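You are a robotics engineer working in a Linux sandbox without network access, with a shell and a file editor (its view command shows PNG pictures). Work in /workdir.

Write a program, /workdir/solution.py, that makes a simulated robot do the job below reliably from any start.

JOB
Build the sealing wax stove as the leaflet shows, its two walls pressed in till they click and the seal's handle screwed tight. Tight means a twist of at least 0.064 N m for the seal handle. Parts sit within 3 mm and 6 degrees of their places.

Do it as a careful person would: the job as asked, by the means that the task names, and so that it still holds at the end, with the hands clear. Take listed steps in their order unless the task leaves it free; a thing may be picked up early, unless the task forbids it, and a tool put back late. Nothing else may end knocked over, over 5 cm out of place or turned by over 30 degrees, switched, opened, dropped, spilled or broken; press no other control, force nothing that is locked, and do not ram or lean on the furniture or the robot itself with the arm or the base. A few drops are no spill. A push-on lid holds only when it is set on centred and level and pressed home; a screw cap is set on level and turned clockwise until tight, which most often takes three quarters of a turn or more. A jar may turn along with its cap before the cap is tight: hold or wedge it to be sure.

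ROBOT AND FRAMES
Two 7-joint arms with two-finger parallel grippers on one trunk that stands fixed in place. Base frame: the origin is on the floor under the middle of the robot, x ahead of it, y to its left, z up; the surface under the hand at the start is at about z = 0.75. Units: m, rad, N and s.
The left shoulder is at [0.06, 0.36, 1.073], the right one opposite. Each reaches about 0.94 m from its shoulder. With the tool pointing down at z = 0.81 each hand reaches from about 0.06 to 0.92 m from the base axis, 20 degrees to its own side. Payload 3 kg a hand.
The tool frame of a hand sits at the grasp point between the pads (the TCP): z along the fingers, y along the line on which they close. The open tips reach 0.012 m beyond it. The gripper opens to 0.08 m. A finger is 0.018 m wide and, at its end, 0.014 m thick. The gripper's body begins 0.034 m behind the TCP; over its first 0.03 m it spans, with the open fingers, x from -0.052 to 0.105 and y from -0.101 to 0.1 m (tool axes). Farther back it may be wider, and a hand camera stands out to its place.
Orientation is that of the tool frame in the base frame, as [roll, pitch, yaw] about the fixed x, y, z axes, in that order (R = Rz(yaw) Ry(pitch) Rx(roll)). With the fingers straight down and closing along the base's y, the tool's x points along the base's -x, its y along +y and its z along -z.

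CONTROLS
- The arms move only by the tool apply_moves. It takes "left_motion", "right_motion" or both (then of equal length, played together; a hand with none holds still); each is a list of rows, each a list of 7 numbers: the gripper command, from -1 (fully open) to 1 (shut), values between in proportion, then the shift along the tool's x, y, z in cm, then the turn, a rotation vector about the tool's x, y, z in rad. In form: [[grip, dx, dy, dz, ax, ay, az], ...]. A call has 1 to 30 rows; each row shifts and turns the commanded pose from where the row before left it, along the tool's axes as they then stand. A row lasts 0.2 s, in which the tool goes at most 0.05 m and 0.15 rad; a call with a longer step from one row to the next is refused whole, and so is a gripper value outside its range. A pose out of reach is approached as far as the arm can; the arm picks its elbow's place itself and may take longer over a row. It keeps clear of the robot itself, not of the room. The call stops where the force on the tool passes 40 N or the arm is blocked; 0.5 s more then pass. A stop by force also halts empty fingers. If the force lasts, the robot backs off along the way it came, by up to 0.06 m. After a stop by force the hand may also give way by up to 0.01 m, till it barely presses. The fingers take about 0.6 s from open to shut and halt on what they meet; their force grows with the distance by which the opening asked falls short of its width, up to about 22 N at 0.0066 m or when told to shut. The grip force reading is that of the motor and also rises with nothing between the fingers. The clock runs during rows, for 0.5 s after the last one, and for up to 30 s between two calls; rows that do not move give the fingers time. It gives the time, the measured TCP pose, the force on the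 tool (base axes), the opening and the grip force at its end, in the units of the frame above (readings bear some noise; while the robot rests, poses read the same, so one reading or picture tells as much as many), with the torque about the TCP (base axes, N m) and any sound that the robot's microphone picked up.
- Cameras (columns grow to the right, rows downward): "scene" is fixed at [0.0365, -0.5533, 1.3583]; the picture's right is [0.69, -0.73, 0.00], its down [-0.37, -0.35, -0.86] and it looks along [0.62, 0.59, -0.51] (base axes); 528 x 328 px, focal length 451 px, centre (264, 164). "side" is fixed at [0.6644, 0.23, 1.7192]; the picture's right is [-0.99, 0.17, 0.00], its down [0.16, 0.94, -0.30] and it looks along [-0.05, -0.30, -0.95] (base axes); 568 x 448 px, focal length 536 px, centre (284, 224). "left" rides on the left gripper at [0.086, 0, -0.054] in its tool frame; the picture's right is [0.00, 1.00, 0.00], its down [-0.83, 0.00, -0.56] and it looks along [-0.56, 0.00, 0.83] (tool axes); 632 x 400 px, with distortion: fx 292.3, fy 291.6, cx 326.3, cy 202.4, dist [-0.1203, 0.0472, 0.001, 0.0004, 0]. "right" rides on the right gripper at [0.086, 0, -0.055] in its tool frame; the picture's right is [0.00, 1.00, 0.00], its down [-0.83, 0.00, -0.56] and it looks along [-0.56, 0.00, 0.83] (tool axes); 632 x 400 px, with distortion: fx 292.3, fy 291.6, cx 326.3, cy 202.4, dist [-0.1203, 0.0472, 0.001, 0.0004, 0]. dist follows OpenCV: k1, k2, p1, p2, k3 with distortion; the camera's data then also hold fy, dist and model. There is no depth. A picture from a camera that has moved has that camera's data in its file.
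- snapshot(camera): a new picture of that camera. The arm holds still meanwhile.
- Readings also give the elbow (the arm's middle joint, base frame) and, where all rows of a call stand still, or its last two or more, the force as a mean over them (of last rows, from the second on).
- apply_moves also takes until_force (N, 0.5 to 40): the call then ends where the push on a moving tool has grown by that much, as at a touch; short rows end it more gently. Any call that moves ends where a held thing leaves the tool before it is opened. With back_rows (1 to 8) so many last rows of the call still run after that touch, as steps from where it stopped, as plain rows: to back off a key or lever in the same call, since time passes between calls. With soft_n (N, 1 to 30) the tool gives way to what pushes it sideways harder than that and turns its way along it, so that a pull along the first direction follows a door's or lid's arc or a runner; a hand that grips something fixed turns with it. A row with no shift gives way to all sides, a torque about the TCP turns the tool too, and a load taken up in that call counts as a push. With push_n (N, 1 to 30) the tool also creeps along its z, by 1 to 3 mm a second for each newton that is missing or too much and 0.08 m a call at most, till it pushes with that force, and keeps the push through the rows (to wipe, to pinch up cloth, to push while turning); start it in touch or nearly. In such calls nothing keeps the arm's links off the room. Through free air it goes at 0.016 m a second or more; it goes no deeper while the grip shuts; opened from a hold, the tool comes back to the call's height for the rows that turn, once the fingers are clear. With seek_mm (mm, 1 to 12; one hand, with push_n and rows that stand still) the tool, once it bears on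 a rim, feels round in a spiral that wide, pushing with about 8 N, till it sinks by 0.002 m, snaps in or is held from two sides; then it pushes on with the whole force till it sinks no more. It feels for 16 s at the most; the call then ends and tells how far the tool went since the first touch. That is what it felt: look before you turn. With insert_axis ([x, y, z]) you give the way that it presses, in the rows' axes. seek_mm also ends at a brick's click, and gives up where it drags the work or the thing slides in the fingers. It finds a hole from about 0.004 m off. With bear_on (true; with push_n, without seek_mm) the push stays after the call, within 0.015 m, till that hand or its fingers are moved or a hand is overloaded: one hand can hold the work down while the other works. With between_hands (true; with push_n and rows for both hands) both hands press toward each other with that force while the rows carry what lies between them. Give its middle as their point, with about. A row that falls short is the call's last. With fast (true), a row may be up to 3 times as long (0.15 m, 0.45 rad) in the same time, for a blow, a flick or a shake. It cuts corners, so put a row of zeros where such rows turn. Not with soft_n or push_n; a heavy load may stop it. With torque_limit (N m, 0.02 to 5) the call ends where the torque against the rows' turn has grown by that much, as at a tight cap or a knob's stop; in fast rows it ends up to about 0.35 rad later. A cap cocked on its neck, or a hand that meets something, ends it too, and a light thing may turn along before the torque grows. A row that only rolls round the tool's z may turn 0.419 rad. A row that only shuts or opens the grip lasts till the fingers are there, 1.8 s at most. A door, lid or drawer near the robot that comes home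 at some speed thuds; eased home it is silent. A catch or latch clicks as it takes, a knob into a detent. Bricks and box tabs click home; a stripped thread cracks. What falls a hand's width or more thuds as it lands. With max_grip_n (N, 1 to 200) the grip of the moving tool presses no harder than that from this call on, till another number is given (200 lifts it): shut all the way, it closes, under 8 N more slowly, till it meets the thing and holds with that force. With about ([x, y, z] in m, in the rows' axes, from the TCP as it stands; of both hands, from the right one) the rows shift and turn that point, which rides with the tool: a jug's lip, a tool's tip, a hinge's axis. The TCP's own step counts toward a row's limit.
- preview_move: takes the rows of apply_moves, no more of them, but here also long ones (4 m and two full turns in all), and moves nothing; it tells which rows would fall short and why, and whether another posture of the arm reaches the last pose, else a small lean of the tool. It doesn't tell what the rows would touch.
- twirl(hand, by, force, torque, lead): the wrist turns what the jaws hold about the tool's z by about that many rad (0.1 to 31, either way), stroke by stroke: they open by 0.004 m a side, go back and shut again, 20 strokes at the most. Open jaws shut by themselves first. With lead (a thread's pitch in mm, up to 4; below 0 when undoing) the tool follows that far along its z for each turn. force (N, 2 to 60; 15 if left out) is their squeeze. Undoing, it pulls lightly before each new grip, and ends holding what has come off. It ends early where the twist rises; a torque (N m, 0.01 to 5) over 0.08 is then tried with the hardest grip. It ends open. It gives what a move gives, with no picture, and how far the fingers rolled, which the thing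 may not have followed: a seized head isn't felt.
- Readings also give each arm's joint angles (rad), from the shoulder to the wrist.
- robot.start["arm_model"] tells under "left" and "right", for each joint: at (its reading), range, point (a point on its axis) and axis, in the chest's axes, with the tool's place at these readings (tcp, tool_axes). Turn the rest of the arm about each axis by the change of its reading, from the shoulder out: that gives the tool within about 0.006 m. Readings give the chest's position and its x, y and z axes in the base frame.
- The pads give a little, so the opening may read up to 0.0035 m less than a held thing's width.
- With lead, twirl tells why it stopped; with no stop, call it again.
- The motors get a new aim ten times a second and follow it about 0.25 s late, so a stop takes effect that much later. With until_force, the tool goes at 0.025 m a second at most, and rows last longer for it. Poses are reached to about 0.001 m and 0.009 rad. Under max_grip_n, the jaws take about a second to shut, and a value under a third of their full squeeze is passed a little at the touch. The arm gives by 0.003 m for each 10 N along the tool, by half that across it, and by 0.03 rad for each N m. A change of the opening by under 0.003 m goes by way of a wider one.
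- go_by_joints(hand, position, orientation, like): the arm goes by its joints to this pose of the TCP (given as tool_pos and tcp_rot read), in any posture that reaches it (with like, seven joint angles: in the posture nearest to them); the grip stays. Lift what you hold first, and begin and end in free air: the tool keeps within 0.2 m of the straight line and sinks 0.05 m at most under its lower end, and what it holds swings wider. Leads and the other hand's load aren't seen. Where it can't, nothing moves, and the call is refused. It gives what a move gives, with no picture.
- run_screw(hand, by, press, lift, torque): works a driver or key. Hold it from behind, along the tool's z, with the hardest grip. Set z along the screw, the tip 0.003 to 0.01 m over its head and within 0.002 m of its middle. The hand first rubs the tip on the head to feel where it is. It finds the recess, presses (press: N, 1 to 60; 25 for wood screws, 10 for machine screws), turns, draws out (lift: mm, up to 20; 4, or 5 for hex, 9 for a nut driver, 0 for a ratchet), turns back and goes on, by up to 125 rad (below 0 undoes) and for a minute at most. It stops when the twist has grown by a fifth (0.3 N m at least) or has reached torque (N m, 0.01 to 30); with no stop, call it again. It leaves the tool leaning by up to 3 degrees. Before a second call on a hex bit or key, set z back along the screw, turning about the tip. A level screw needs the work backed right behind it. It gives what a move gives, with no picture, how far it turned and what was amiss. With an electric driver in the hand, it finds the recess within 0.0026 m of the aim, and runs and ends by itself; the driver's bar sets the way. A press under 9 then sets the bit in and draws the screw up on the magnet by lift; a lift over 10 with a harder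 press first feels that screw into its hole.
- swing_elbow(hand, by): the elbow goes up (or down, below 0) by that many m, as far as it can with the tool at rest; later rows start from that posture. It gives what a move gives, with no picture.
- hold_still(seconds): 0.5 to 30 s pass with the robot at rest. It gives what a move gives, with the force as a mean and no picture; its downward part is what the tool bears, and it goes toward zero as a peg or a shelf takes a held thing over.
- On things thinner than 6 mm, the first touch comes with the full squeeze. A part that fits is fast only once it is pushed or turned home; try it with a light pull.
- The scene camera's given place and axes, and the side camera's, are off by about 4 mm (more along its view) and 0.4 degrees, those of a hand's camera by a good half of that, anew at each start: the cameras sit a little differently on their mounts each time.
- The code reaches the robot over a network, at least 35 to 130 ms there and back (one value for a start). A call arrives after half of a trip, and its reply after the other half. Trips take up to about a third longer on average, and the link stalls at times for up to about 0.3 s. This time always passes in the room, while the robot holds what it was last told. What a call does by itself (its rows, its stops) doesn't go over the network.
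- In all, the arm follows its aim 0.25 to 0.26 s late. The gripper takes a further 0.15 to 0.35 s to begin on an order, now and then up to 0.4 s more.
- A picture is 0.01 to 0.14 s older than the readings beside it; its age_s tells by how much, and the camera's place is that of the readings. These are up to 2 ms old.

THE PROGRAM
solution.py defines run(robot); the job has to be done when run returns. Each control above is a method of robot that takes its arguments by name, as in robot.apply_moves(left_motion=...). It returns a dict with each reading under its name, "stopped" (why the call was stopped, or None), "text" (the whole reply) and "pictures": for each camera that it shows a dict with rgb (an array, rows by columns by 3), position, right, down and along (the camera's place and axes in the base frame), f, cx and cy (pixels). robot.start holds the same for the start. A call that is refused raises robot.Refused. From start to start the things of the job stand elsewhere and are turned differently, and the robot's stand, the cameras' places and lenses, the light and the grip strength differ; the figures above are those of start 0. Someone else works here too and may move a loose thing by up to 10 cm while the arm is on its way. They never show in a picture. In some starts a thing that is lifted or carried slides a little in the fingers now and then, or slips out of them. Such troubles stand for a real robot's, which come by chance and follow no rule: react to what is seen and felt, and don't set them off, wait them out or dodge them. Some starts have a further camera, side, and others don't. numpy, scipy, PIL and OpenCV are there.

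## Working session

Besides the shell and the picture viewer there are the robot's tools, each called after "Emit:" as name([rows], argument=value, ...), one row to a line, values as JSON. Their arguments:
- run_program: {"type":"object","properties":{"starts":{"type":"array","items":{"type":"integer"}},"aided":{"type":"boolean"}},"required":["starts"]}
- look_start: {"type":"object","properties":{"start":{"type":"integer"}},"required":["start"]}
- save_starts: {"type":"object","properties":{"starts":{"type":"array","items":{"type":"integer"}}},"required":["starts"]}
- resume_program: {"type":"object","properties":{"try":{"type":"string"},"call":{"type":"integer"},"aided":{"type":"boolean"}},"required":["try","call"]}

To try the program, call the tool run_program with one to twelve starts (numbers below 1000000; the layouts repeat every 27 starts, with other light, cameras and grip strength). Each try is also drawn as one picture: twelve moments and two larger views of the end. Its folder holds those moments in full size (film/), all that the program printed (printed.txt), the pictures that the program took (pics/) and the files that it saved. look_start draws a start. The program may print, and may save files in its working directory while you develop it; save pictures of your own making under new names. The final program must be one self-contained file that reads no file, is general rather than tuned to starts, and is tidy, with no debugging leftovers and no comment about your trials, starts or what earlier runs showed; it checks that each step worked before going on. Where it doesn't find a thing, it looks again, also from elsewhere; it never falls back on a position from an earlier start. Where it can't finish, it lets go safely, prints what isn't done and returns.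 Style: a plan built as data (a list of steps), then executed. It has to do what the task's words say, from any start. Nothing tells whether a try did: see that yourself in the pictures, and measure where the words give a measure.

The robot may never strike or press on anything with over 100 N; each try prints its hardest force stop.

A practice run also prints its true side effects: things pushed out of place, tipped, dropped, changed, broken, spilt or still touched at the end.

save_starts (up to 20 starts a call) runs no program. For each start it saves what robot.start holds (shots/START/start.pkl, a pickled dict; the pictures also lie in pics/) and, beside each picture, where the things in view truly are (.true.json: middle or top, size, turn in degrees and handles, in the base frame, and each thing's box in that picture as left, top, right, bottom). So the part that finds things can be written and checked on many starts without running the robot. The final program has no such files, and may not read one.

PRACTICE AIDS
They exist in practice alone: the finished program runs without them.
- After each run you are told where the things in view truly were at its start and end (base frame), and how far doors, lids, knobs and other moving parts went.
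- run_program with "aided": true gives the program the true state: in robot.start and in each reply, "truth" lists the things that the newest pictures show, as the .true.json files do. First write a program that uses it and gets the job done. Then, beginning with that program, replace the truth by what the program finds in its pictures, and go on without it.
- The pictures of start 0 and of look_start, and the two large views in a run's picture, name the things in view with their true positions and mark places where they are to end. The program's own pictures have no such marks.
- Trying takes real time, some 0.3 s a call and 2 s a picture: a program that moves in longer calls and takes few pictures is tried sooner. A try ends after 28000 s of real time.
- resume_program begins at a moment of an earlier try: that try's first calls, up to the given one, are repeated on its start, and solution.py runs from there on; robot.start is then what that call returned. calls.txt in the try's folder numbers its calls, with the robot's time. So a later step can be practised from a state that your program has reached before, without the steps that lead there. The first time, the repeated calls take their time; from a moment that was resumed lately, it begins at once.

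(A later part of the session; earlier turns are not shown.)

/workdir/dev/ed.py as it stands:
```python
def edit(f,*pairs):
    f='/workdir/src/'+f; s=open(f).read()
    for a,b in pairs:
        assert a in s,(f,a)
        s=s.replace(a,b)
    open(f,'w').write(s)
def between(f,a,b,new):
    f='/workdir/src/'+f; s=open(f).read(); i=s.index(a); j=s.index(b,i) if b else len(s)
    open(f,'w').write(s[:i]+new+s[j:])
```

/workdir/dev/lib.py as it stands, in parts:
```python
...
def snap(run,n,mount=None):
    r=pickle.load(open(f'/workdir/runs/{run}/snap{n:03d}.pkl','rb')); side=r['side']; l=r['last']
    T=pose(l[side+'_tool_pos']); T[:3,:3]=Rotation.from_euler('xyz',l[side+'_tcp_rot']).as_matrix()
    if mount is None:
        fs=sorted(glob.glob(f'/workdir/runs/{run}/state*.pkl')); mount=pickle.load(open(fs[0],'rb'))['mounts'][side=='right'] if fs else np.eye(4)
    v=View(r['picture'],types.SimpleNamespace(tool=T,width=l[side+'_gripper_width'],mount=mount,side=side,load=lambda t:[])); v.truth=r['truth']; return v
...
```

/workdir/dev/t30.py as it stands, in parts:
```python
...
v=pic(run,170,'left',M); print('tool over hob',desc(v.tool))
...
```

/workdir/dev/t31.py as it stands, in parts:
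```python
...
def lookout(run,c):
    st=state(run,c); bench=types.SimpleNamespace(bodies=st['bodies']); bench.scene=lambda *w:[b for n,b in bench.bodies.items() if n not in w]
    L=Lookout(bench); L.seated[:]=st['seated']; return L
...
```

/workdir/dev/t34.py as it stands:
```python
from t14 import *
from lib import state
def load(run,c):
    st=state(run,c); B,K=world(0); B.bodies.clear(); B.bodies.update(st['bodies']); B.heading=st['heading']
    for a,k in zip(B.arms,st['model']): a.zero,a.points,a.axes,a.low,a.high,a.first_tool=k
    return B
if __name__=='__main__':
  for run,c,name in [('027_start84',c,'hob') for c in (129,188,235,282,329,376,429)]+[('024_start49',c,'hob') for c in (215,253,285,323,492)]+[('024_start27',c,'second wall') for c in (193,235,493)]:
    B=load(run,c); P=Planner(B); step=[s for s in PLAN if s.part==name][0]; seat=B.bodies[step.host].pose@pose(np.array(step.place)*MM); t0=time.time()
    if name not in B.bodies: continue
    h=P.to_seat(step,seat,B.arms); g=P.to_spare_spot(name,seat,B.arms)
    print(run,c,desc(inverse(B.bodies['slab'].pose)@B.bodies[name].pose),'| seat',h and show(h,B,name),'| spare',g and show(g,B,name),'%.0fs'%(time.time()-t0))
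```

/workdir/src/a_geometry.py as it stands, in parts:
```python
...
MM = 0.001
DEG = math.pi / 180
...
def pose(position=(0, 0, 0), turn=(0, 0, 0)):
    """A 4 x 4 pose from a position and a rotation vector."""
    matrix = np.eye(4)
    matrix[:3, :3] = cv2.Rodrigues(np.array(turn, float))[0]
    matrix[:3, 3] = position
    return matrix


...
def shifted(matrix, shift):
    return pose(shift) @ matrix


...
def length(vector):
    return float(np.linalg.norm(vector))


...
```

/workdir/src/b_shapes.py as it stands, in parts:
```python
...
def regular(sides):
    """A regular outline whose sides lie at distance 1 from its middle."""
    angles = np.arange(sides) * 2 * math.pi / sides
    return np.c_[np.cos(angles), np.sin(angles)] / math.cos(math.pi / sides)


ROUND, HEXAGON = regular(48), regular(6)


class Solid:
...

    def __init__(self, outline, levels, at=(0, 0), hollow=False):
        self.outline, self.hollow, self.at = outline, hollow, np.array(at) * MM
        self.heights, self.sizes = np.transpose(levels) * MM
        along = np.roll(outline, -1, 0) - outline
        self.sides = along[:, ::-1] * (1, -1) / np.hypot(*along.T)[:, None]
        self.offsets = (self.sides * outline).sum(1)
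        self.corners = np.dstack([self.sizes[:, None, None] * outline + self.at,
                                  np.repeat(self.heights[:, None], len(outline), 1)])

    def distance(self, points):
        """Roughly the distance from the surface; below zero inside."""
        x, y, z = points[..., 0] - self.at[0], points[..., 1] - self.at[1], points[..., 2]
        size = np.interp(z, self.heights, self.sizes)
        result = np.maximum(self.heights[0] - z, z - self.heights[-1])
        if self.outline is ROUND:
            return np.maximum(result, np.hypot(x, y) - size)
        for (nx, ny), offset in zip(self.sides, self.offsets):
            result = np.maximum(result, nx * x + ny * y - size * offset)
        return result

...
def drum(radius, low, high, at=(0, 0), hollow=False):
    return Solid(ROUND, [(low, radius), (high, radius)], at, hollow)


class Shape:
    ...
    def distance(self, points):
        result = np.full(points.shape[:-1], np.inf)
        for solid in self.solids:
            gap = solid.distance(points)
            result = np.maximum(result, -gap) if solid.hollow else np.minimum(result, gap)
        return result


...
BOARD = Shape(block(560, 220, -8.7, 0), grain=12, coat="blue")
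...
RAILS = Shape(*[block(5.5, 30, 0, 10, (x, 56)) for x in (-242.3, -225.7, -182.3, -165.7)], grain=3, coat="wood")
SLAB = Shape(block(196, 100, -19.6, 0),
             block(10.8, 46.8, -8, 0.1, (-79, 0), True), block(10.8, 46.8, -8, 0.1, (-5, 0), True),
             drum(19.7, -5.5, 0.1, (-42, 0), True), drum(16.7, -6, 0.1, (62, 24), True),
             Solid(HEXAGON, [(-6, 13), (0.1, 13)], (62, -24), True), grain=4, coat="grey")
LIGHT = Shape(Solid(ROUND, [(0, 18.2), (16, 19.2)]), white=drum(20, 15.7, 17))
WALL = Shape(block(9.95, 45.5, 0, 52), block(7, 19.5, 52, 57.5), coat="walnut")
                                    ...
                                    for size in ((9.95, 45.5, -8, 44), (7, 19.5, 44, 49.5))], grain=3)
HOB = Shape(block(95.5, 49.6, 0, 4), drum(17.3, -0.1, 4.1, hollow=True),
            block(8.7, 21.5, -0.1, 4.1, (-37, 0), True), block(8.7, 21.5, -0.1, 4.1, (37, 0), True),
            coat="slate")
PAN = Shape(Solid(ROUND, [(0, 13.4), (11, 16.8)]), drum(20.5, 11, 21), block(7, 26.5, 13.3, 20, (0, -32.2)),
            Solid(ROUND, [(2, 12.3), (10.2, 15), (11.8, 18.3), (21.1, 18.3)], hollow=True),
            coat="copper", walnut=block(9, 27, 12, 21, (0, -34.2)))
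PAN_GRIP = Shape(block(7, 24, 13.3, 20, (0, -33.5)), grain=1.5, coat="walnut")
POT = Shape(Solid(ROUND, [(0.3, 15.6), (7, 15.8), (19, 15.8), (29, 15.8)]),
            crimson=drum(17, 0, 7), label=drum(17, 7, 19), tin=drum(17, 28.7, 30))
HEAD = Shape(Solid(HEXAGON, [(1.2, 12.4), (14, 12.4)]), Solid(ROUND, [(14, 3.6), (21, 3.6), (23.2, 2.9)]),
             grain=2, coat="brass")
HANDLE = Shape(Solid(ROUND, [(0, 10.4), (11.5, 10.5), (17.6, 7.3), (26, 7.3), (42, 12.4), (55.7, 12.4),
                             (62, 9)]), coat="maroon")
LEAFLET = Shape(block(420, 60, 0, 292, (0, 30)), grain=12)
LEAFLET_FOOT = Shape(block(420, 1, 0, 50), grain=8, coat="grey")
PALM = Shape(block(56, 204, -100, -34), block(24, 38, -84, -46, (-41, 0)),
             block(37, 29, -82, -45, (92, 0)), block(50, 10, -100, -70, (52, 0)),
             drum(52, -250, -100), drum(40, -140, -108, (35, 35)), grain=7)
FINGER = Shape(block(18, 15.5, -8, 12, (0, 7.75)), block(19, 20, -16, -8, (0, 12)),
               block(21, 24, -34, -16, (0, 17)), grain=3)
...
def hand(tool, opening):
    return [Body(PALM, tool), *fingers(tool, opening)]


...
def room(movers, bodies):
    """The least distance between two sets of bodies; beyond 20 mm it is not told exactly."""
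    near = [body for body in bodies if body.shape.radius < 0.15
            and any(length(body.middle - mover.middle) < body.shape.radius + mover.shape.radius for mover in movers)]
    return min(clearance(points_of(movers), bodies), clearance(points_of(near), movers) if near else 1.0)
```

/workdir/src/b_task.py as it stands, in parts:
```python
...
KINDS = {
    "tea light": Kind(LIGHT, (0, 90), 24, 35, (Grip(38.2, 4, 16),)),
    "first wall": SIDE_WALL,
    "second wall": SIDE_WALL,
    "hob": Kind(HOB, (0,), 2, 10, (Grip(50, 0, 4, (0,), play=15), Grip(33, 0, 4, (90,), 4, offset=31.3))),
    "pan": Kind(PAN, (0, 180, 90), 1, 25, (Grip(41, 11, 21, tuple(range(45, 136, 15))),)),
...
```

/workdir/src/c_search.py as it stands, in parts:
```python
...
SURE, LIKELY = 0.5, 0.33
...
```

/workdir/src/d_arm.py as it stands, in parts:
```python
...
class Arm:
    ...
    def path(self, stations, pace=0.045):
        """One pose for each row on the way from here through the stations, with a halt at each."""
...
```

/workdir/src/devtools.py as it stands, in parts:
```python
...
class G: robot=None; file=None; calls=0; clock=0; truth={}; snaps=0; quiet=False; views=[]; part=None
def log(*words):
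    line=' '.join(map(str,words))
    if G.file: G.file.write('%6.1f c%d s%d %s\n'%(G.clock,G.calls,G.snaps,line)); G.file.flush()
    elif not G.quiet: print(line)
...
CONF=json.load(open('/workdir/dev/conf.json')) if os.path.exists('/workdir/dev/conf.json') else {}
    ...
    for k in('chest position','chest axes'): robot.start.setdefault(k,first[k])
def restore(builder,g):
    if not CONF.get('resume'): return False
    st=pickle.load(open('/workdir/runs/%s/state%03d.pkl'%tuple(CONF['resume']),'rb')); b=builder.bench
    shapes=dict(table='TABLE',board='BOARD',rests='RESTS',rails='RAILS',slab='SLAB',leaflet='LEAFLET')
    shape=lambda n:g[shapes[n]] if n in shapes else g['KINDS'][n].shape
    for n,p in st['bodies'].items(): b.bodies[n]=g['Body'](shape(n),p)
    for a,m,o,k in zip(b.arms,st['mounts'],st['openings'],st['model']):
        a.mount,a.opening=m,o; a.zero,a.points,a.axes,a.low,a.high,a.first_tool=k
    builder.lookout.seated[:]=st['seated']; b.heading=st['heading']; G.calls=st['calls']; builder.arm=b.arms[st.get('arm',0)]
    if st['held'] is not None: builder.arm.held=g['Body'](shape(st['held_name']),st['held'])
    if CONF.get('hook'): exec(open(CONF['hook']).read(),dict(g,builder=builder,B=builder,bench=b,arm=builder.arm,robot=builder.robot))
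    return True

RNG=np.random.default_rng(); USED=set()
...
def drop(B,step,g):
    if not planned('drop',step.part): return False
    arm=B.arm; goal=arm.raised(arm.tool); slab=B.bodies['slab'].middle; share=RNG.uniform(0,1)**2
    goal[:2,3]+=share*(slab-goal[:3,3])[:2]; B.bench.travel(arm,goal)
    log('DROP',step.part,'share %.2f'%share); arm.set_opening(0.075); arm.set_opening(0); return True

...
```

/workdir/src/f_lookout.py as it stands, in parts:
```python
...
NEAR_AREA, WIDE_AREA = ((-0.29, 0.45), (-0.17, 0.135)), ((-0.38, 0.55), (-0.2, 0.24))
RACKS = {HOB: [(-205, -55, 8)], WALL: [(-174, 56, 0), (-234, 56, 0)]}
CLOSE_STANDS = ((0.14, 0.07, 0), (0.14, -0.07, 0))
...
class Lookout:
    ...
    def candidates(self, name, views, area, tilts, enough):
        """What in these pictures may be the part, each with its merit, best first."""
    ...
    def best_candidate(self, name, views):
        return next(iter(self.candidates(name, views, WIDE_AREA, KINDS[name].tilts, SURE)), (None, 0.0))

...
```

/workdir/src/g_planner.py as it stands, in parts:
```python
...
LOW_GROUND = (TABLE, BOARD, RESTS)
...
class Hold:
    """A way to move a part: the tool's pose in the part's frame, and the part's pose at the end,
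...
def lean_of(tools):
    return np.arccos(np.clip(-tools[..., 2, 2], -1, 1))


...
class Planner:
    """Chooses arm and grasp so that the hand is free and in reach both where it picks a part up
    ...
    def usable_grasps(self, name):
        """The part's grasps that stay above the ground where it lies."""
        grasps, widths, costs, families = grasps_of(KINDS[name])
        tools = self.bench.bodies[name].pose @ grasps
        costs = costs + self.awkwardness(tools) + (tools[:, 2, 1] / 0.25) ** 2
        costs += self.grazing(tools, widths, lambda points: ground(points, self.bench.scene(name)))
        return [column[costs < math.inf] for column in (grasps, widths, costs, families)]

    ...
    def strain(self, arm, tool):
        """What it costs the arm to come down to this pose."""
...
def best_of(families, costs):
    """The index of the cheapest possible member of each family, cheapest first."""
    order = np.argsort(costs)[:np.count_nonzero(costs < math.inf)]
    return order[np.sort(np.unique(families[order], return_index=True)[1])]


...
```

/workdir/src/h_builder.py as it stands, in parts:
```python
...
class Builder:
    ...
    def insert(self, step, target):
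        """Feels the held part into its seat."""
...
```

```bash
cd /workdir/dev && cat > t35.py <<'E'
from t34 import *
for run,c in [('027_start84',c) for c in (188,235,282,429)]+[('024_start49',215)]:
    name='hob'; B=load(run,c); P=Planner(B); part=B.bodies[name]
    g,w,co,f=P.usable_grasps(name); print(run,c,len(g),np.unique(w,return_counts=True))
    for k in [k for k in best_of(f,co) if w[k]<0.04][:5]:
        tool=part.pose@g[k]; h=Hold(0,g[k],w[k],None)
        print('   cost %.1f lean %.0f'%(co[k],lean_of(tool)/DEG),'room %.1f'%(1000*room(hand(tool,w[k]),[part])),[[round(1000*room(hand(shifted(tool,Z*r*MM),w[k]+e*MM),[part]),1) for r in (0,15)] for e in (16,9)],
          {n:round(1000*room(hand(tool,w[k]+9*MM),[b]),1) for n,b in B.bodies.items() if n!=name and b.shape not in LOW_GROUND and room(hand(tool,w[k]+9*MM),[b])<0.011},[round(P.strain(a,tool),1) for a in B.arms])
E
python t35.py
```

```text
027_start84 188 1233 (array([0.03]), array([1233]))
   cost 4.1 lean 5 room -7.0 [[-6.8, -4.8], [-6.6, -4.8]] {'first wall': 5.4, 'second wall': -0.4} [np.float64(0.0), np.float64(0.3)]
   cost 4.1 lean 5 room -7.0 [[-6.8, -4.8], [-6.6, -4.8]] {'first wall': 8.8, 'second wall': -0.4} [np.float64(0.1), np.float64(0.5)]
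   cost 4.1 lean 5 room -7.2 [[-6.8, -5.1], [-6.6, -5.1]] {'tea light': 9.7, 'first wall': 7.9, 'second wall': 1.9} [np.float64(0.1), np.float64(0.3)]
   cost 4.1 lean 5 room -7.2 [[-6.8, -5.1], [-6.6, -5.1]] {'second wall': 2.0} [np.float64(0.6), np.float64(0.5)]
   cost 4.5 lean 15 room -7.2 [[-6.8, -5.3], [-6.6, -5.3]] {'slab': 10.5, 'first wall': 3.1, 'second wall': -3.6} [np.float64(0.0), np.float64(0.9)]
027_start84 235 611 (array([0.03]), array([611]))
   cost 4.0 lean 2 room -7.5 [[-6.8, -1.1], [-6.6, -1.1]] {'slab': 2.1, 'first wall': 3.3} [np.float64(0.0), np.float64(0.2)]
   cost 4.1 lean 2 room -7.0 [[-6.8, 1.8], [-6.6, 1.7]] {'slab': 2.2, 'second wall': 0.6} [np.float64(0.6), np.float64(0.3)]
   cost 4.3 lean 8 room -7.5 [[-6.8, -0.3], [-6.6, -0.3]] {'slab': 1.5, 'first wall': 3.2, 'second wall': 3.1} [np.float64(0.0), np.float64(0.2)]
   cost 4.4 lean 12 room -7.5 [[-6.8, 0.1], [-6.6, 0.1]] {'slab': 0.7, 'second wall': 8.1} [np.float64(1.0), np.float64(1.0)]
   cost 4.4 lean 12 room -7.5 [[-6.8, 0.1], [-6.6, 0.1]] {'slab': 0.7, 'first wall': 8.4} [np.float64(0.2), np.float64(0.7)]
027_start84 282 699 (array([0.03]), array([699]))
   cost 4.1 lean 3 room -7.5 [[-6.8, 0.3], [-6.6, 0.3]] {'first wall': 1.1} [np.float64(0.0), np.float64(0.1)]
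   cost 4.1 lean 3 room -7.5 [[-6.8, 0.3], [-6.6, 0.3]] {'second wall': 0.4} [np.float64(0.6), np.float64(0.3)]
   cost 4.2 lean 7 room -7.5 [[-6.8, 0.3], [-6.6, 0.3]] {'slab': 9.4, 'second wall': -8.0} [np.float64(0.1), np.float64(0.3)]
   cost 4.2 lean 7 room -7.5 [[-6.8, 0.3], [-6.6, 0.3]] {'slab': 9.7, 'first wall': -7.4} [np.float64(0.0), np.float64(0.1)]
   cost 4.4 lean 13 room -7.5 [[-6.8, 2.0], [-6.6, 2.0]] {'slab': 9.5, 'first wall': 9.9} [np.float64(0.1), np.float64(1.1)]
027_start84 429 17 (array([0.03]), array([17]))
   cost 5.5 lean 0 room -3.1 [[-3.1, 11.9], [-3.1, 11.9]] {'second wall': -0.1} [np.float64(0.3), np.float64(0.2)]
   cost 5.5 lean 0 room -3.1 [[-3.1, 11.9], [-3.1, 11.9]] {'first wall': -0.5} [np.float64(0.0), np.float64(0.1)]
   cost 8.0 lean 0 room -3.1 [[-3.1, 11.9], [-3.1, 11.9]] {'second wall': -10.7} [np.float64(0.3), np.float64(7.3)]
   cost 8.1 lean 0 room -3.1 [[-3.1, 11.9], [-3.1, 11.9]] {'first wall': -8.4} [np.float64(0.0), np.float64(8.4)]
   cost 11.9 lean 10 room -3.1 [[-3.1, 9.7], [-3.1, 9.7]] {'second wall': 5.9} [np.float64(0.6), np.float64(0.8)]
024_start49 215 710 (array([0.03]), array([710]))
   cost 4.1 lean 1 room -7.5 [[-6.8, 0.3], [-6.6, 0.3]] {'leaflet': 1.9, 'slab': 7.1, 'first wall': -5.6} [inf, inf]
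   cost 4.1 lean 1 room -7.5 [[-6.8, 0.1], [-6.6, 0.1]] {'slab': 9.2, 'second wall': -6.2} [inf, inf]
   cost 4.3 lean 9 room -7.5 [[-6.8, -0.2], [-6.6, -0.2]] {'leaflet': -10.1, 'slab': 6.4, 'first wall': -0.1} [inf, inf]
   cost 4.3 lean 9 room -7.5 [[-6.8, -0.2], [-6.6, -0.2]] {'leaflet': -1.1, 'slab': 8.6, 'second wall': -0.6} [inf, inf]
   cost 4.5 lean 11 room -7.5 [[-6.8, 0.3], [-6.6, 0.3]] {'slab': 4.5, 'first wall': -7.6, 'second wall': 8.4} [inf, inf]
```

```bash
cd /workdir && cat dev/t31.py | head -40; python - <<'E'
import sys; sys.path.insert(0,'/workdir/dev')
from lib import *
for n,s in dict(HOB=HOB,PAN=PAN,SLAB=SLAB,WALL=WALL,HEAD=HEAD,LIGHT=LIGHT,POT=POT,HANDLE=HANDLE,PALM=PALM,FINGER=FINGER,BOARD=BOARD,FOOT=LEAFLET_FOOT,RAILS=RAILS,GRIP=PAN_GRIP,LEAFLET=LEAFLET).items():
    print(n,len(s.skin),(s.distance(s.skin-0.5*MM*s.normals)>=0).sum())
E
```

```text
"""candidates on recorded trouble"""
from lib import *
import devtools
def lookout(run,c):
    st=state(run,c); bench=types.SimpleNamespace(bodies=st['bodies']); bench.scene=lambda *w:[b for n,b in bench.bodies.items() if n not in w]
    L=Lookout(bench); L.seated[:]=st['seated']; return L
if __name__=='__main__':
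  for run,c,snaps,name in (('022_start36',168,(42,43),'hob'),('022_start45',180,(46,47),'hob'),('022_start49',178,(46,47),'hob'),('022_start27',62,(18,19),'tea light'),('022_start27',62,(25,26,27,28,29),'tea light')):
    L=lookout(run,c); views=[snap(run,n) for n in snaps]; t=time.time(); print(run)
    for forget in (0,1):
        if forget: del L.bodies[name]
        devtools.G.quiet=True
        print('  ',[(round(m,2),desc(b.pose)) for b,m in L.candidates(name,views,WIDE_AREA,KINDS[name].tilts,SURE)[:3]],'%.0f s'%(time.time()-t))
    print('   truth',[(t['centre'],t['tilt']) for t in views[0].truth if t['name']==devtools.NAMES[name]])
HOB 953 222
PAN 484 130
SLAB 1651 106
WALL 559 0
HEAD 313 12
LIGHT 376 8
POT 356 0
HANDLE 376 0
PALM 1297 46
FINGER 285 20
BOARD 880 0
FOOT 404 0
RAILS 241 0
GRIP 164 0
LEAFLET 1103 0
```

```bash
cd /workdir/dev && cat > t36.py <<'E'
from t31 import *
devtools.G.quiet=True
cases=[('022_start36',168,(42,43)),('022_start45',180,(46,47)),('022_start49',178,(46,47)),('027_start84',129,(38,39)),('027_start84',188,(51,52)),('027_start84',235,(65,66)),('027_start84',282,(75,76)),('027_start84',429,(123,124)),('024_start49',215,(53,54)),
 ('026_start66',None,(1,2,3,4,5)),('026_start72',None,(1,2,3,4,5)),('026_start81',None,(1,2,3,4,5)),('025_start57',None,(1,2,3,4,5)),('026_start76',None,(1,2,3,4,5))]
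for run,c,snaps in cases:
    c=c or int(sorted(glob.glob('/workdir/runs/%s/state*'%run))[0][-7:-4])
    L=lookout(run,c); views=[snap(run,n) for n in snaps]; L.bodies.pop('hob',None)
    t=[t['centre'] for v in views for t in v.truth if t['name']=='hob plate']
    out=L.candidates('hob',views,WIDE_AREA,(0,),2)[:4]
    print(run,c,[('%.2f'%m,round(length(b.middle-t[0])*1000,1) if t else None) for b,m in out],flush=True)
E
python t36.py > /tmp/before.txt 2>&1; cd /workdir; PYTHONPATH=dev python - <<'E'
from ed import *
edit('b_shapes.py',
('''ROUND, HEXAGON = regular(48), regular(6)
''','''ROUND, HEXAGON = regular(48), regular(6)
WELL, HOLE = "open at the top", "open at both ends"
'''),
('def __init__(self, outline, levels, at=(0, 0), hollow=False):','def __init__(self, outline, levels, at=(0, 0), hollow=None):'),
('''        along = np.roll(outline, -1, 0) - outline
''','''        self.low, self.high = -np.inf if hollow is HOLE else self.heights[0], np.inf if hollow else self.heights[-1]
        along = np.roll(outline, -1, 0) - outline
'''),
('np.maximum(self.heights[0] - z, z - self.heights[-1])','np.maximum(self.low - z, z - self.high)'),
('at=(0, 0), hollow=False):','at=(0, 0), hollow=None):'),
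('(-79, 0), True)','(-79, 0), WELL)'),('(-5, 0), True)','(-5, 0), WELL)'),('(-42, 0), True)','(-42, 0), WELL)'),('(62, 24), True)','(62, 24), WELL)'),('(62, -24), True)','(62, -24), WELL)'),
('drum(17.3, -0.1, 4.1, hollow=True)','drum(17.3, -0.1, 4.1, hollow=HOLE)'),('(-37, 0), True)','(-37, 0), HOLE)'),('(37, 0), True)','(37, 0), HOLE)'),
('(21.1, 18.3)], hollow=True)','(21.1, 18.3)], hollow=WELL)'))
E
grep -n "True" src/b_shapes.py; cd dev; python t36.py > /tmp/after.txt 2>&1; paste -d'\n' /tmp/before.txt /tmp/after.txt; python t34.py
```

```text
022_start36 168 [('0.54', 0.8), ('0.54', 0.8)]
022_start36 168 [('0.54', 0.8), ('0.54', 0.8)]
022_start45 180 [('0.55', 1.5), ('0.55', 1.5), ('0.55', 1.5), ('0.36', 69.3)]
022_start45 180 [('0.55', 1.5), ('0.55', 1.5), ('0.55', 1.5), ('0.41', 56.6)]
022_start49 178 [('0.50', 0.6), ('0.50', 0.6)]
022_start49 178 [('0.50', 0.6), ('0.50', 0.6)]
027_start84 129 [('0.36', 55.7), ('0.35', 35.4), ('0.21', 71.7)]
027_start84 129 [('0.46', 71.2)]
027_start84 188 [('0.35', 72.4), ('0.17', 8.9)]
027_start84 188 [('0.19', 10.4)]
027_start84 235 [('0.45', 1.3), ('0.45', 1.3)]
027_start84 235 [('0.55', 1.3), ('0.54', 1.3)]
027_start84 282 [('0.44', 0.8), ('0.43', 0.8), ('0.35', 1.7)]
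027_start84 282 [('0.54', 0.8), ('0.52', 0.7), ('0.49', 0.8)]
027_start84 429 [('0.48', 0.3), ('0.48', 0.2)]
027_start84 429 [('0.67', 0.3), ('0.67', 0.3)]
024_start49 215 [('0.30', 6.3), ('0.26', 3.4), ('0.22', 8.7)]
024_start49 215 [('0.40', 2.0), ('0.37', 4.1)]
026_start66 42 [('0.62', 0.4), ('0.62', 0.4), ('0.59', 0.4), ('0.28', 777.4)]
026_start66 42 [('0.70', 0.4), ('0.70', 0.4), ('0.70', 0.4), ('0.23', 790.2)]
026_start72 49 [('0.50', 1.4), ('0.50', 1.4), ('0.50', 1.4), ('0.18', 823.6)]
026_start72 49 [('0.65', 1.4), ('0.63', 1.4), ('0.63', 1.4), ('0.24', 770.0)]
026_start81 48 [('0.52', 1.1), ('0.52', 1.1), ('0.50', 1.1)]
026_start81 48 [('0.64', 1.1), ('0.64', 1.1), ('0.64', 1.1)]
025_start57 52 [('0.45', 0.6), ('0.45', 0.6), ('0.45', 0.6), ('0.25', 777.2)]
025_start57 52 [('0.68', 0.6), ('0.68', 0.6), ('0.64', 0.6), ('0.29', 773.9)]
026_start76 48 [('0.45', 1.6), ('0.43', 1.6), ('0.43', 1.6), ('0.26', 768.9)]
026_start76 48 [('0.60', 1.6), ('0.60', 1.6), ('0.60', 1.6), ('0.33', 802.3)]
027_start84 129 (-189.6 -95.8 -11.8) tilt 0.0 yaw -3.9 | seat l c1.4 10>10 y-90>-86 w50 | spare l c1.5 10>0 y-90>-60 w50 1s
027_start84 188 (-81.6 -32.9 23.1) tilt 65.0 yaw -5.0 | seat None | spare l c13.7 65>10 y-181>0 w33 1s
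027_start84 235 (-64.6 -60.3 -5.9) tilt 31.6 yaw -0.1 | seat l c8.7 2>30 y4>4 w33 | spare l c7.4 2>20 y4>-0 w33 1s
027_start84 282 (-49.1 -71.1 -8.9) tilt 23.1 yaw 179.8 | seat l c5.0 13>10 y4>4 w33 | spare l c5.4 13>0 y4>0 w33 1s
027_start84 329 (-49.1 -71.0 -9.0) tilt 23.1 yaw -0.1 | seat l c5.0 13>10 y4>4 w33 | spare l c5.4 13>0 y4>0 w33 1s
027_start84 376 (-49.0 -71.1 -8.9) tilt 22.7 yaw -0.1 | seat l c5.0 13>10 y4>4 w33 | spare l c5.4 13>0 y4>0 w33 1s
027_start84 429 (-45.4 -75.5 -19.2) tilt 0.0 yaw -179.7 | seat l c13.5 10>10 y4>4 w33 | spare l c13.9 10>0 y4>0 w33 1s
024_start49 215 (-40.6 68.4 -12.9) tilt 38.9 yaw -2.0 | seat None | spare None 1s
024_start49 253 (-40.3 68.7 -13.4) tilt 38.7 yaw -1.8 | seat None | spare None 1s
024_start49 285 (-40.5 68.2 -13.4) tilt 38.8 yaw -1.8 | seat None | spare None 1s
024_start49 323 (-40.5 68.5 -13.1) tilt 38.8 yaw -1.8 | seat None | spare None 1s
024_start49 492 (-40.5 68.4 -13.1) tilt 38.7 yaw 178.2 | seat None | spare None 1s
024_start27 193 (-134.2 -68.5 -17.8) tilt 86.6 yaw 12.3 | seat None | spare None 1s
024_start27 235 (-134.0 -68.7 -17.4) tilt 87.4 yaw 5.8 | seat None | spare None 0s
024_start27 493 (-120.6 -17.9 -13.6) tilt 94.0 yaw 14.3 | seat None | spare None 1s
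```

```bash
cd /workdir && PYTHONPATH=dev python - <<'E'
from ed import *
edit('f_lookout.py',
('''        return next(iter(self.candidates(name, views, WIDE_AREA, KINDS[name].tilts, SURE)), (None, 0.0))''',
'''        return next(iter(self.candidates(name, views, WIDE_AREA, (*KINDS[name].tilts, LEANING), SURE)), (None, 0.0))'''),
('''RACKS = {''','''LEANING = 55
RACKS = {'''))
edit('devtools.py',
('''def restore(builder,g):
''','''def restore(builder,g):
    if RNG.uniform()<CONF.get('endgrip',0):
        import dataclasses; k=g['KINDS']['hob']; g['KINDS']['hob']=dataclasses.replace(k,grips=k.grips[1:]); USED.add(('drop','hob')); log('ENDGRIP')
'''),
("share=RNG.uniform(0,1)**2","share=RNG.uniform(*CONF['share']) if 'share' in CONF else RNG.uniform(0,1)**2"))
E
(cd dev; python t36.py | sed -n 4,5p); python build.py dev "only=tea light,first wall,second wall,hob" '{"drop":{"hob":1},"share":[0.4,0.9],"endgrip":0.35,"limit":900}'
```

```text
027_start84 129 [('0.46', 71.2)]
027_start84 188 [('0.19', 10.4)]
dev 2006 lines
```

Emit:
run_program(starts=[84,91,92,93,94,95,96,97], aided=true)

```text
start 84: the program ran to its end; ended at 251 s after 196 calls; force stops 0; side effects: none; picture: runs/028_start84/film.png
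truly, at the start (base frame, m): stone slab middle [0.67, 0.107, 0.769], turned -41.0 degrees; tea light middle [0.525, 0.082, 0.767], turned -121.0 degrees; hob plate middle [0.463, 0.159, 0.769], turned -45.0 degrees; melting pan middle [0.745, -0.22, 0.764], turned 37.0 degrees; wax bead pot middle [0.605, -0.08, 0.769], turned 114.0 degrees; six-sided seal head middle [0.847, -0.062, 0.77], turned 94.0 degrees; side wall middle [0.52, 0.258, 0.788], turned -45.0 degrees; side wall middle [0.562, 0.216, 0.788], turned -45.0 degrees; seal handle middle [0.825, -0.262, 0.781], turned 176.0 degrees; index card middle [0.601, 0.375, 0.751], turned -42.0 degrees; blue project board middle [0.647, 0.053, 0.759], turned -45.0 degrees; index card middle [0.686, 0.46, 0.751], turned -45.0 degrees
truly, at the end (base frame, m): stone slab middle [0.669, 0.107, 0.769], turned -41.0 degrees; tea light middle [0.638, 0.134, 0.781], turned -41.0 degrees; hob plate middle [0.638, 0.134, 0.824], turned -41.0 degrees; melting pan middle [0.745, -0.22, 0.764], turned 37.0 degrees; wax bead pot middle [0.605, -0.08, 0.769], turned 114.0 degrees; six-sided seal head middle [0.847, -0.062, 0.77], turned 94.0 degrees; side wall middle [0.61, 0.158, 0.799], turned -41.0 degrees; side wall middle [0.666, 0.11, 0.799], turned -41.0 degrees; seal handle middle [0.825, -0.262, 0.781], turned 176.0 degrees; index card middle [0.601, 0.375, 0.751], turned -42.0 degrees
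truly, parts that move: wax warmer switch slides from 0 (shut) to 12 (open) mm: 0 at the start, 0 to 0 on the way, 0 at the end
Trying again, as the hob did not come up with the hand.
The stove is built.

start 91: the program ran to its end; ended at 238 s after 186 calls; force stops 0; side effects: none; picture: runs/028_start91/film.png
truly, at the start (base frame, m): stone slab middle [0.504, -0.097, 0.769], turned -95.0 degrees; tea light middle [0.433, -0.287, 0.764], turned 20.0 degrees; hob plate middle [0.491, 0.095, 0.769], turned -89.0 degrees; melting pan middle [0.511, -0.262, 0.769], turned 109.0 degrees; wax bead pot middle [0.516, -0.419, 0.766], turned -4.0 degrees; six-sided seal head middle [0.613, 0.026, 0.77], turned 169.0 degrees; side wall middle [0.6, 0.127, 0.788], turned -89.0 degrees; side wall middle [0.602, 0.067, 0.788], turned -89.0 degrees; seal handle middle [0.596, -0.333, 0.79], turned 132.0 degrees; index card middle [0.74, 0.14, 0.751], turned -87.0 degrees; index card middle [0.86, 0.14, 0.751], turned -90.0 degrees; wax stove leaflet middle [0.794, -0.148, 0.883], turned -90.0 degrees; blue project board middle [0.551, -0.109, 0.759], turned -89.0 degrees; print key middle [1.035, 0.102, 0.814], slid to -0.0 (shut 0.0, open 0.002); printer power switch middle [1.05, 0.154, 0.813], slid to 0.0 (shut 0.0, open 0.012)
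truly, at the end (base frame, m): stone slab middle [0.504, -0.097, 0.769], turned -95.0 degrees; tea light middle [0.507, -0.055, 0.781], turned 22.0 degrees; hob plate middle [0.507, -0.055, 0.824], turned -95.0 degrees; melting pan middle [0.511, -0.262, 0.769], turned 109.0 degrees; wax bead pot middle [0.516, -0.419, 0.766], turned -4.0 degrees; six-sided seal head middle [0.613, 0.026, 0.77], turned 169.0 degrees; side wall middle [0.504, -0.092, 0.799], turned -95.0 degrees; side wall middle [0.51, -0.018, 0.799], turned -95.0 degrees; seal handle middle [0.596, -0.333, 0.79], turned 132.0 degrees
truly, parts that move: print key slides from 0 (shut) to 2 (open) mm: -0 at the start, -0 to -0 on the way, -0 at the end; printer power switch slides from 0 (shut) to 12 (open) mm: 0 at the start, 0 to 0 on the way, 0 at the end
The stove is built.

start 92: the program ran to its end; ended at 437 s after 422 calls; force stops 0; side effects: none; picture: runs/028_start92/film.png
truly, at the start (base frame, m): stone slab middle [0.701, 0.096, 0.769], turned 90.0 degrees; tea light middle [0.547, -0.1, 0.767], turned -141.0 degrees; hob plate middle [0.597, 0.251, 0.769], turned -91.0 degrees; melting pan middle [0.607, -0.184, 0.769], turned -117.0 degrees; wax bead pot middle [0.747, -0.249, 0.769], turned 180.0 degrees; six-sided seal head middle [0.523, -0.18, 0.765], turned -39.0 degrees; side wall middle [0.707, 0.28, 0.788], turned -91.0 degrees; side wall middle [0.707, 0.22, 0.788], turned -91.0 degrees; seal handle middle [0.725, -0.189, 0.79], turned 130.0 degrees; wax stove leaflet middle [0.878, -0.013, 0.883], turned -91.0 degrees; index card middle [0.84, 0.29, 0.751], turned -87.0 degrees; blue project board middle [0.65, 0.046, 0.759], turned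 -91.0 degrees
truly, at the end (base frame, m): stone slab middle [0.7, 0.096, 0.769], turned 89.0 degrees; tea light middle [0.7, 0.054, 0.781], turned -137.0 degrees; hob plate middle [0.658, 0.159, 0.78], turned -91.0 degrees; melting pan middle [0.607, -0.184, 0.769], turned -117.0 degrees; wax bead pot middle [0.747, -0.25, 0.769], turned 180.0 degrees; six-sided seal head middle [0.523, -0.18, 0.765], turned -38.0 degrees; side wall middle [0.699, 0.017, 0.799], turned -90.0 degrees; side wall middle [0.7, 0.091, 0.799], turned -91.0 degrees; seal handle middle [0.725, -0.189, 0.79], turned 130.0 degrees
truly, parts that move: wax warmer switch slides from 0 (shut) to 12 (open) mm: 0 at the start, 0 to 0 on the way, 0 at the end; print key slides from 0 (shut) to 2 (open) mm: -0 at the start, -0 to -0 on the way, -0 at the end; printer power switch slides from 0 (shut) to 12 (open) mm: 0 at the start, 0 to 0 on the way, 0 at the end
Trying again, as dropped on purpose.
Trying again, as there is no room for the hand.
Trying again, as there is no room for the hand.
Trying again, as there is no room for the hand.
Trying again, as there is no room for the hand.
Trying again, as there is no room for the hand.
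Trying again, as there is no room for the hand.
Trying again, as there is no room for the hand.
Trying again, as there is no room for the hand.
Trying again, as there is no room for the hand.
Trying again, as there is no room for the hand.
Trying again, as there is no room for the hand.
Stopped: trying again does not help. Not done: hob.

start 93: the program ran to its end; ended at 263 s after 205 calls; force stops 0; side effects: none; picture: runs/028_start93/film.png
truly, at the start (base frame, m): stone slab middle [0.58, -0.044, 0.769], turned 8.0 degrees; tea light middle [0.545, 0.061, 0.767], turned 1.0 degrees; hob plate middle [0.54, 0.285, 0.769], turned -90.0 degrees; melting pan middle [0.57, -0.307, 0.76], turned -20.0 degrees; wax bead pot middle [0.466, -0.187, 0.764], turned 6.0 degrees; six-sided seal head middle [0.543, -0.215, 0.761], turned -158.0 degrees; side wall middle [0.65, 0.315, 0.788], turned -90.0 degrees; side wall middle [0.65, 0.255, 0.788], turned -90.0 degrees; seal handle middle [0.598, -0.177, 0.79], turned -85.0 degrees; blue project board middle [0.595, 0.08, 0.759], turned -90.0 degrees; index card middle [0.79, 0.34, 0.751], turned -87.0 degrees; wax stove leaflet middle [0.831, 0.054, 0.883], turned -92.0 degrees
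truly, at the end (base frame, m): stone slab middle [0.58, -0.044, 0.769], turned 9.0 degrees; tea light middle [0.539, -0.051, 0.781], turned 26.0 degrees; hob plate middle [0.539, -0.051, 0.824], turned -171.0 degrees; melting pan middle [0.57, -0.307, 0.76], turned -20.0 degrees; wax bead pot middle [0.466, -0.187, 0.764], turned 6.0 degrees; six-sided seal head middle [0.543, -0.215, 0.761], turned -158.0 degrees; side wall middle [0.502, -0.056, 0.799], turned -171.0 degrees; side wall middle [0.575, -0.045, 0.799], turned -172.0 degrees; seal handle middle [0.598, -0.177, 0.79], turned -85.0 degrees
Trying again, as dropped on purpose.
The stove is built.

start 94: the program ran to its end; ended at 266 s after 205 calls; force stops 0; side effects: none; picture: runs/028_start94/film.png
truly, at the start (base frame, m): stone slab middle [0.575, -0.02, 0.769], turned -90.0 degrees; tea light middle [0.45, -0.002, 0.767], turned -148.0 degrees; hob plate middle [0.49, 0.185, 0.769], turned -90.0 degrees; melting pan middle [0.465, -0.21, 0.769], turned -80.0 degrees; wax bead pot middle [0.529, -0.365, 0.764], turned 15.0 degrees; six-sided seal head middle [0.422, -0.269, 0.761], turned 154.0 degrees; side wall middle [0.6, 0.215, 0.788], turned -90.0 degrees; side wall middle [0.6, 0.155, 0.788], turned -90.0 degrees; seal handle middle [0.446, -0.35, 0.781], turned -128.0 degrees; blue project board middle [0.545, -0.02, 0.759], turned -90.0 degrees; wax stove leaflet middle [0.783, -0.047, 0.883], turned -91.0 degrees; index card middle [0.74, 0.24, 0.751], turned -87.0 degrees
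truly, at the end (base frame, m): stone slab middle [0.575, -0.02, 0.769], turned -90.0 degrees; tea light middle [0.575, 0.021, 0.781], turned -152.0 degrees; hob plate middle [0.574, 0.022, 0.824], turned -90.0 degrees; melting pan middle [0.465, -0.21, 0.769], turned -81.0 degrees; wax bead pot middle [0.529, -0.365, 0.764], turned 15.0 degrees; six-sided seal head middle [0.422, -0.269, 0.761], turned 154.0 degrees; side wall middle [0.574, -0.015, 0.799], turned -90.0 degrees; side wall middle [0.574, 0.059, 0.799], turned -90.0 degrees; seal handle middle [0.446, -0.35, 0.781], turned -128.0 degrees
truly, parts that move: print key slides from 0 (shut) to 2 (open) mm: -0 at the start, -0 to -0 on the way, -0 at the end
Trying again, as dropped on purpose.
The stove is built.

start 95: the program ran to its end; ended at 263 s after 212 calls; force stops 0; side effects: none; picture: runs/028_start95/film.png
truly, at the start (base frame, m): stone slab middle [0.676, 0.101, 0.769], turned -88.0 degrees; tea light middle [0.625, -0.082, 0.767], turned -126.0 degrees; hob plate middle [0.583, 0.303, 0.769], turned -88.0 degrees; melting pan middle [0.532, -0.062, 0.765], turned -2.0 degrees; wax bead pot middle [0.75, -0.032, 0.773], turned 120.0 degrees; six-sided seal head middle [0.573, 0.222, 0.77], turned 42.0 degrees; side wall middle [0.691, 0.337, 0.788], turned -88.0 degrees; side wall middle [0.694, 0.277, 0.788], turned -88.0 degrees; seal handle middle [0.66, -0.164, 0.79], turned 106.0 degrees; blue project board middle [0.646, 0.1, 0.759], turned -88.0 degrees; wax stove leaflet middle [0.885, 0.06, 0.883], turned -90.0 degrees
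truly, at the end (base frame, m): stone slab middle [0.676, 0.101, 0.769], turned -87.0 degrees; tea light middle [0.674, 0.143, 0.781], turned -95.0 degrees; hob plate middle [0.673, 0.144, 0.824], turned -87.0 degrees; melting pan middle [0.531, -0.062, 0.765], turned -3.0 degrees; wax bead pot middle [0.75, -0.032, 0.773], turned 120.0 degrees; six-sided seal head middle [0.573, 0.222, 0.77], turned 42.0 degrees; side wall middle [0.676, 0.106, 0.799], turned -87.0 degrees; side wall middle [0.672, 0.18, 0.799], turned -88.0 degrees; seal handle middle [0.66, -0.164, 0.79], turned 106.0 degrees
Trying again, as the hob did not come up with the hand.
Trying again, as the hob met something above its seat.
The stove is built.

start 96: the program ran to its end; ended at 283 s after 211 calls; force stops 0; side effects: none; picture: runs/028_start96/film.png
truly, at the start (base frame, m): stone slab middle [0.581, 0.001, 0.769], turned -90.0 degrees; tea light middle [0.483, 0.003, 0.767], turned 142.0 degrees; hob plate middle [0.497, 0.207, 0.769], turned -90.0 degrees; melting pan middle [0.501, -0.366, 0.76], turned -27.0 degrees; wax bead pot middle [0.429, -0.129, 0.769], turned -166.0 degrees; six-sided seal head middle [0.56, 0.137, 0.77], turned 173.0 degrees; side wall middle [0.607, 0.236, 0.788], turned -90.0 degrees; side wall middle [0.607, 0.176, 0.788], turned -90.0 degrees; seal handle middle [0.425, -0.25, 0.781], turned -56.0 degrees; wax stove leaflet middle [0.793, -0.151, 0.883], turned -91.0 degrees; blue project board middle [0.551, 0.002, 0.759], turned -90.0 degrees; index card middle [0.74, 0.24, 0.751], turned -87.0 degrees
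truly, at the end (base frame, m): stone slab middle [0.581, 0.001, 0.769], turned -90.0 degrees; tea light middle [0.581, 0.044, 0.781], turned 150.0 degrees; hob plate middle [0.581, 0.043, 0.824], turned -91.0 degrees; melting pan middle [0.501, -0.366, 0.76], turned -27.0 degrees; wax bead pot middle [0.428, -0.129, 0.769], turned -166.0 degrees; six-sided seal head middle [0.56, 0.137, 0.77], turned 173.0 degrees; side wall middle [0.581, 0.006, 0.799], turned -90.0 degrees; side wall middle [0.581, 0.08, 0.799], turned -90.0 degrees; seal handle middle [0.425, -0.25, 0.781], turned -56.0 degrees
truly, parts that move: wax warmer switch slides from 0 (shut) to 12 (open) mm: 0 at the start, 0 to 0 on the way, 0 at the end
Trying again, as the right hand was stopped in row 6 (right hand): the held thing left the tool; the commanded pose is now the measured one.
The stove is built.

start 97: the program ran to its end; ended at 263 s after 197 calls; force stops 0; side effects: none; picture: runs/028_start97/film.png
truly, at the start (base frame, m): stone slab middle [0.677, -0.109, 0.769], turned -89.0 degrees; tea light middle [0.524, -0.221, 0.763], turned -178.0 degrees; hob plate middle [0.591, 0.095, 0.769], turned -89.0 degrees; melting pan middle [0.732, -0.278, 0.769], turned 90.0 degrees; wax bead pot middle [0.525, -0.356, 0.769], turned 25.0 degrees; six-sided seal head middle [0.516, -0.104, 0.761], turned 88.0 degrees; side wall middle [0.7, 0.126, 0.788], turned -89.0 degrees; side wall middle [0.701, 0.066, 0.788], turned -89.0 degrees; seal handle middle [0.725, -0.416, 0.781], turned -76.0 degrees; blue project board middle [0.647, -0.109, 0.759], turned -89.0 degrees; wax stove leaflet middle [0.885, -0.14, 0.883], turned -90.0 degrees; index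 card middle [0.84, 0.14, 0.751], turned -87.0 degrees
truly, at the end (base frame, m): stone slab middle [0.677, -0.109, 0.769], turned -89.0 degrees; tea light middle [0.676, -0.067, 0.781], turned -179.0 degrees; hob plate middle [0.676, -0.067, 0.824], turned -89.0 degrees; melting pan middle [0.732, -0.278, 0.769], turned 90.0 degrees; wax bead pot middle [0.525, -0.356, 0.769], turned 25.0 degrees; six-sided seal head middle [0.516, -0.104, 0.761], turned 88.0 degrees; side wall middle [0.676, -0.03, 0.799], turned -90.0 degrees; side wall middle [0.677, -0.104, 0.799], turned -89.0 degrees; seal handle middle [0.725, -0.416, 0.781], turned -76.0 degrees
The stove is built.
```

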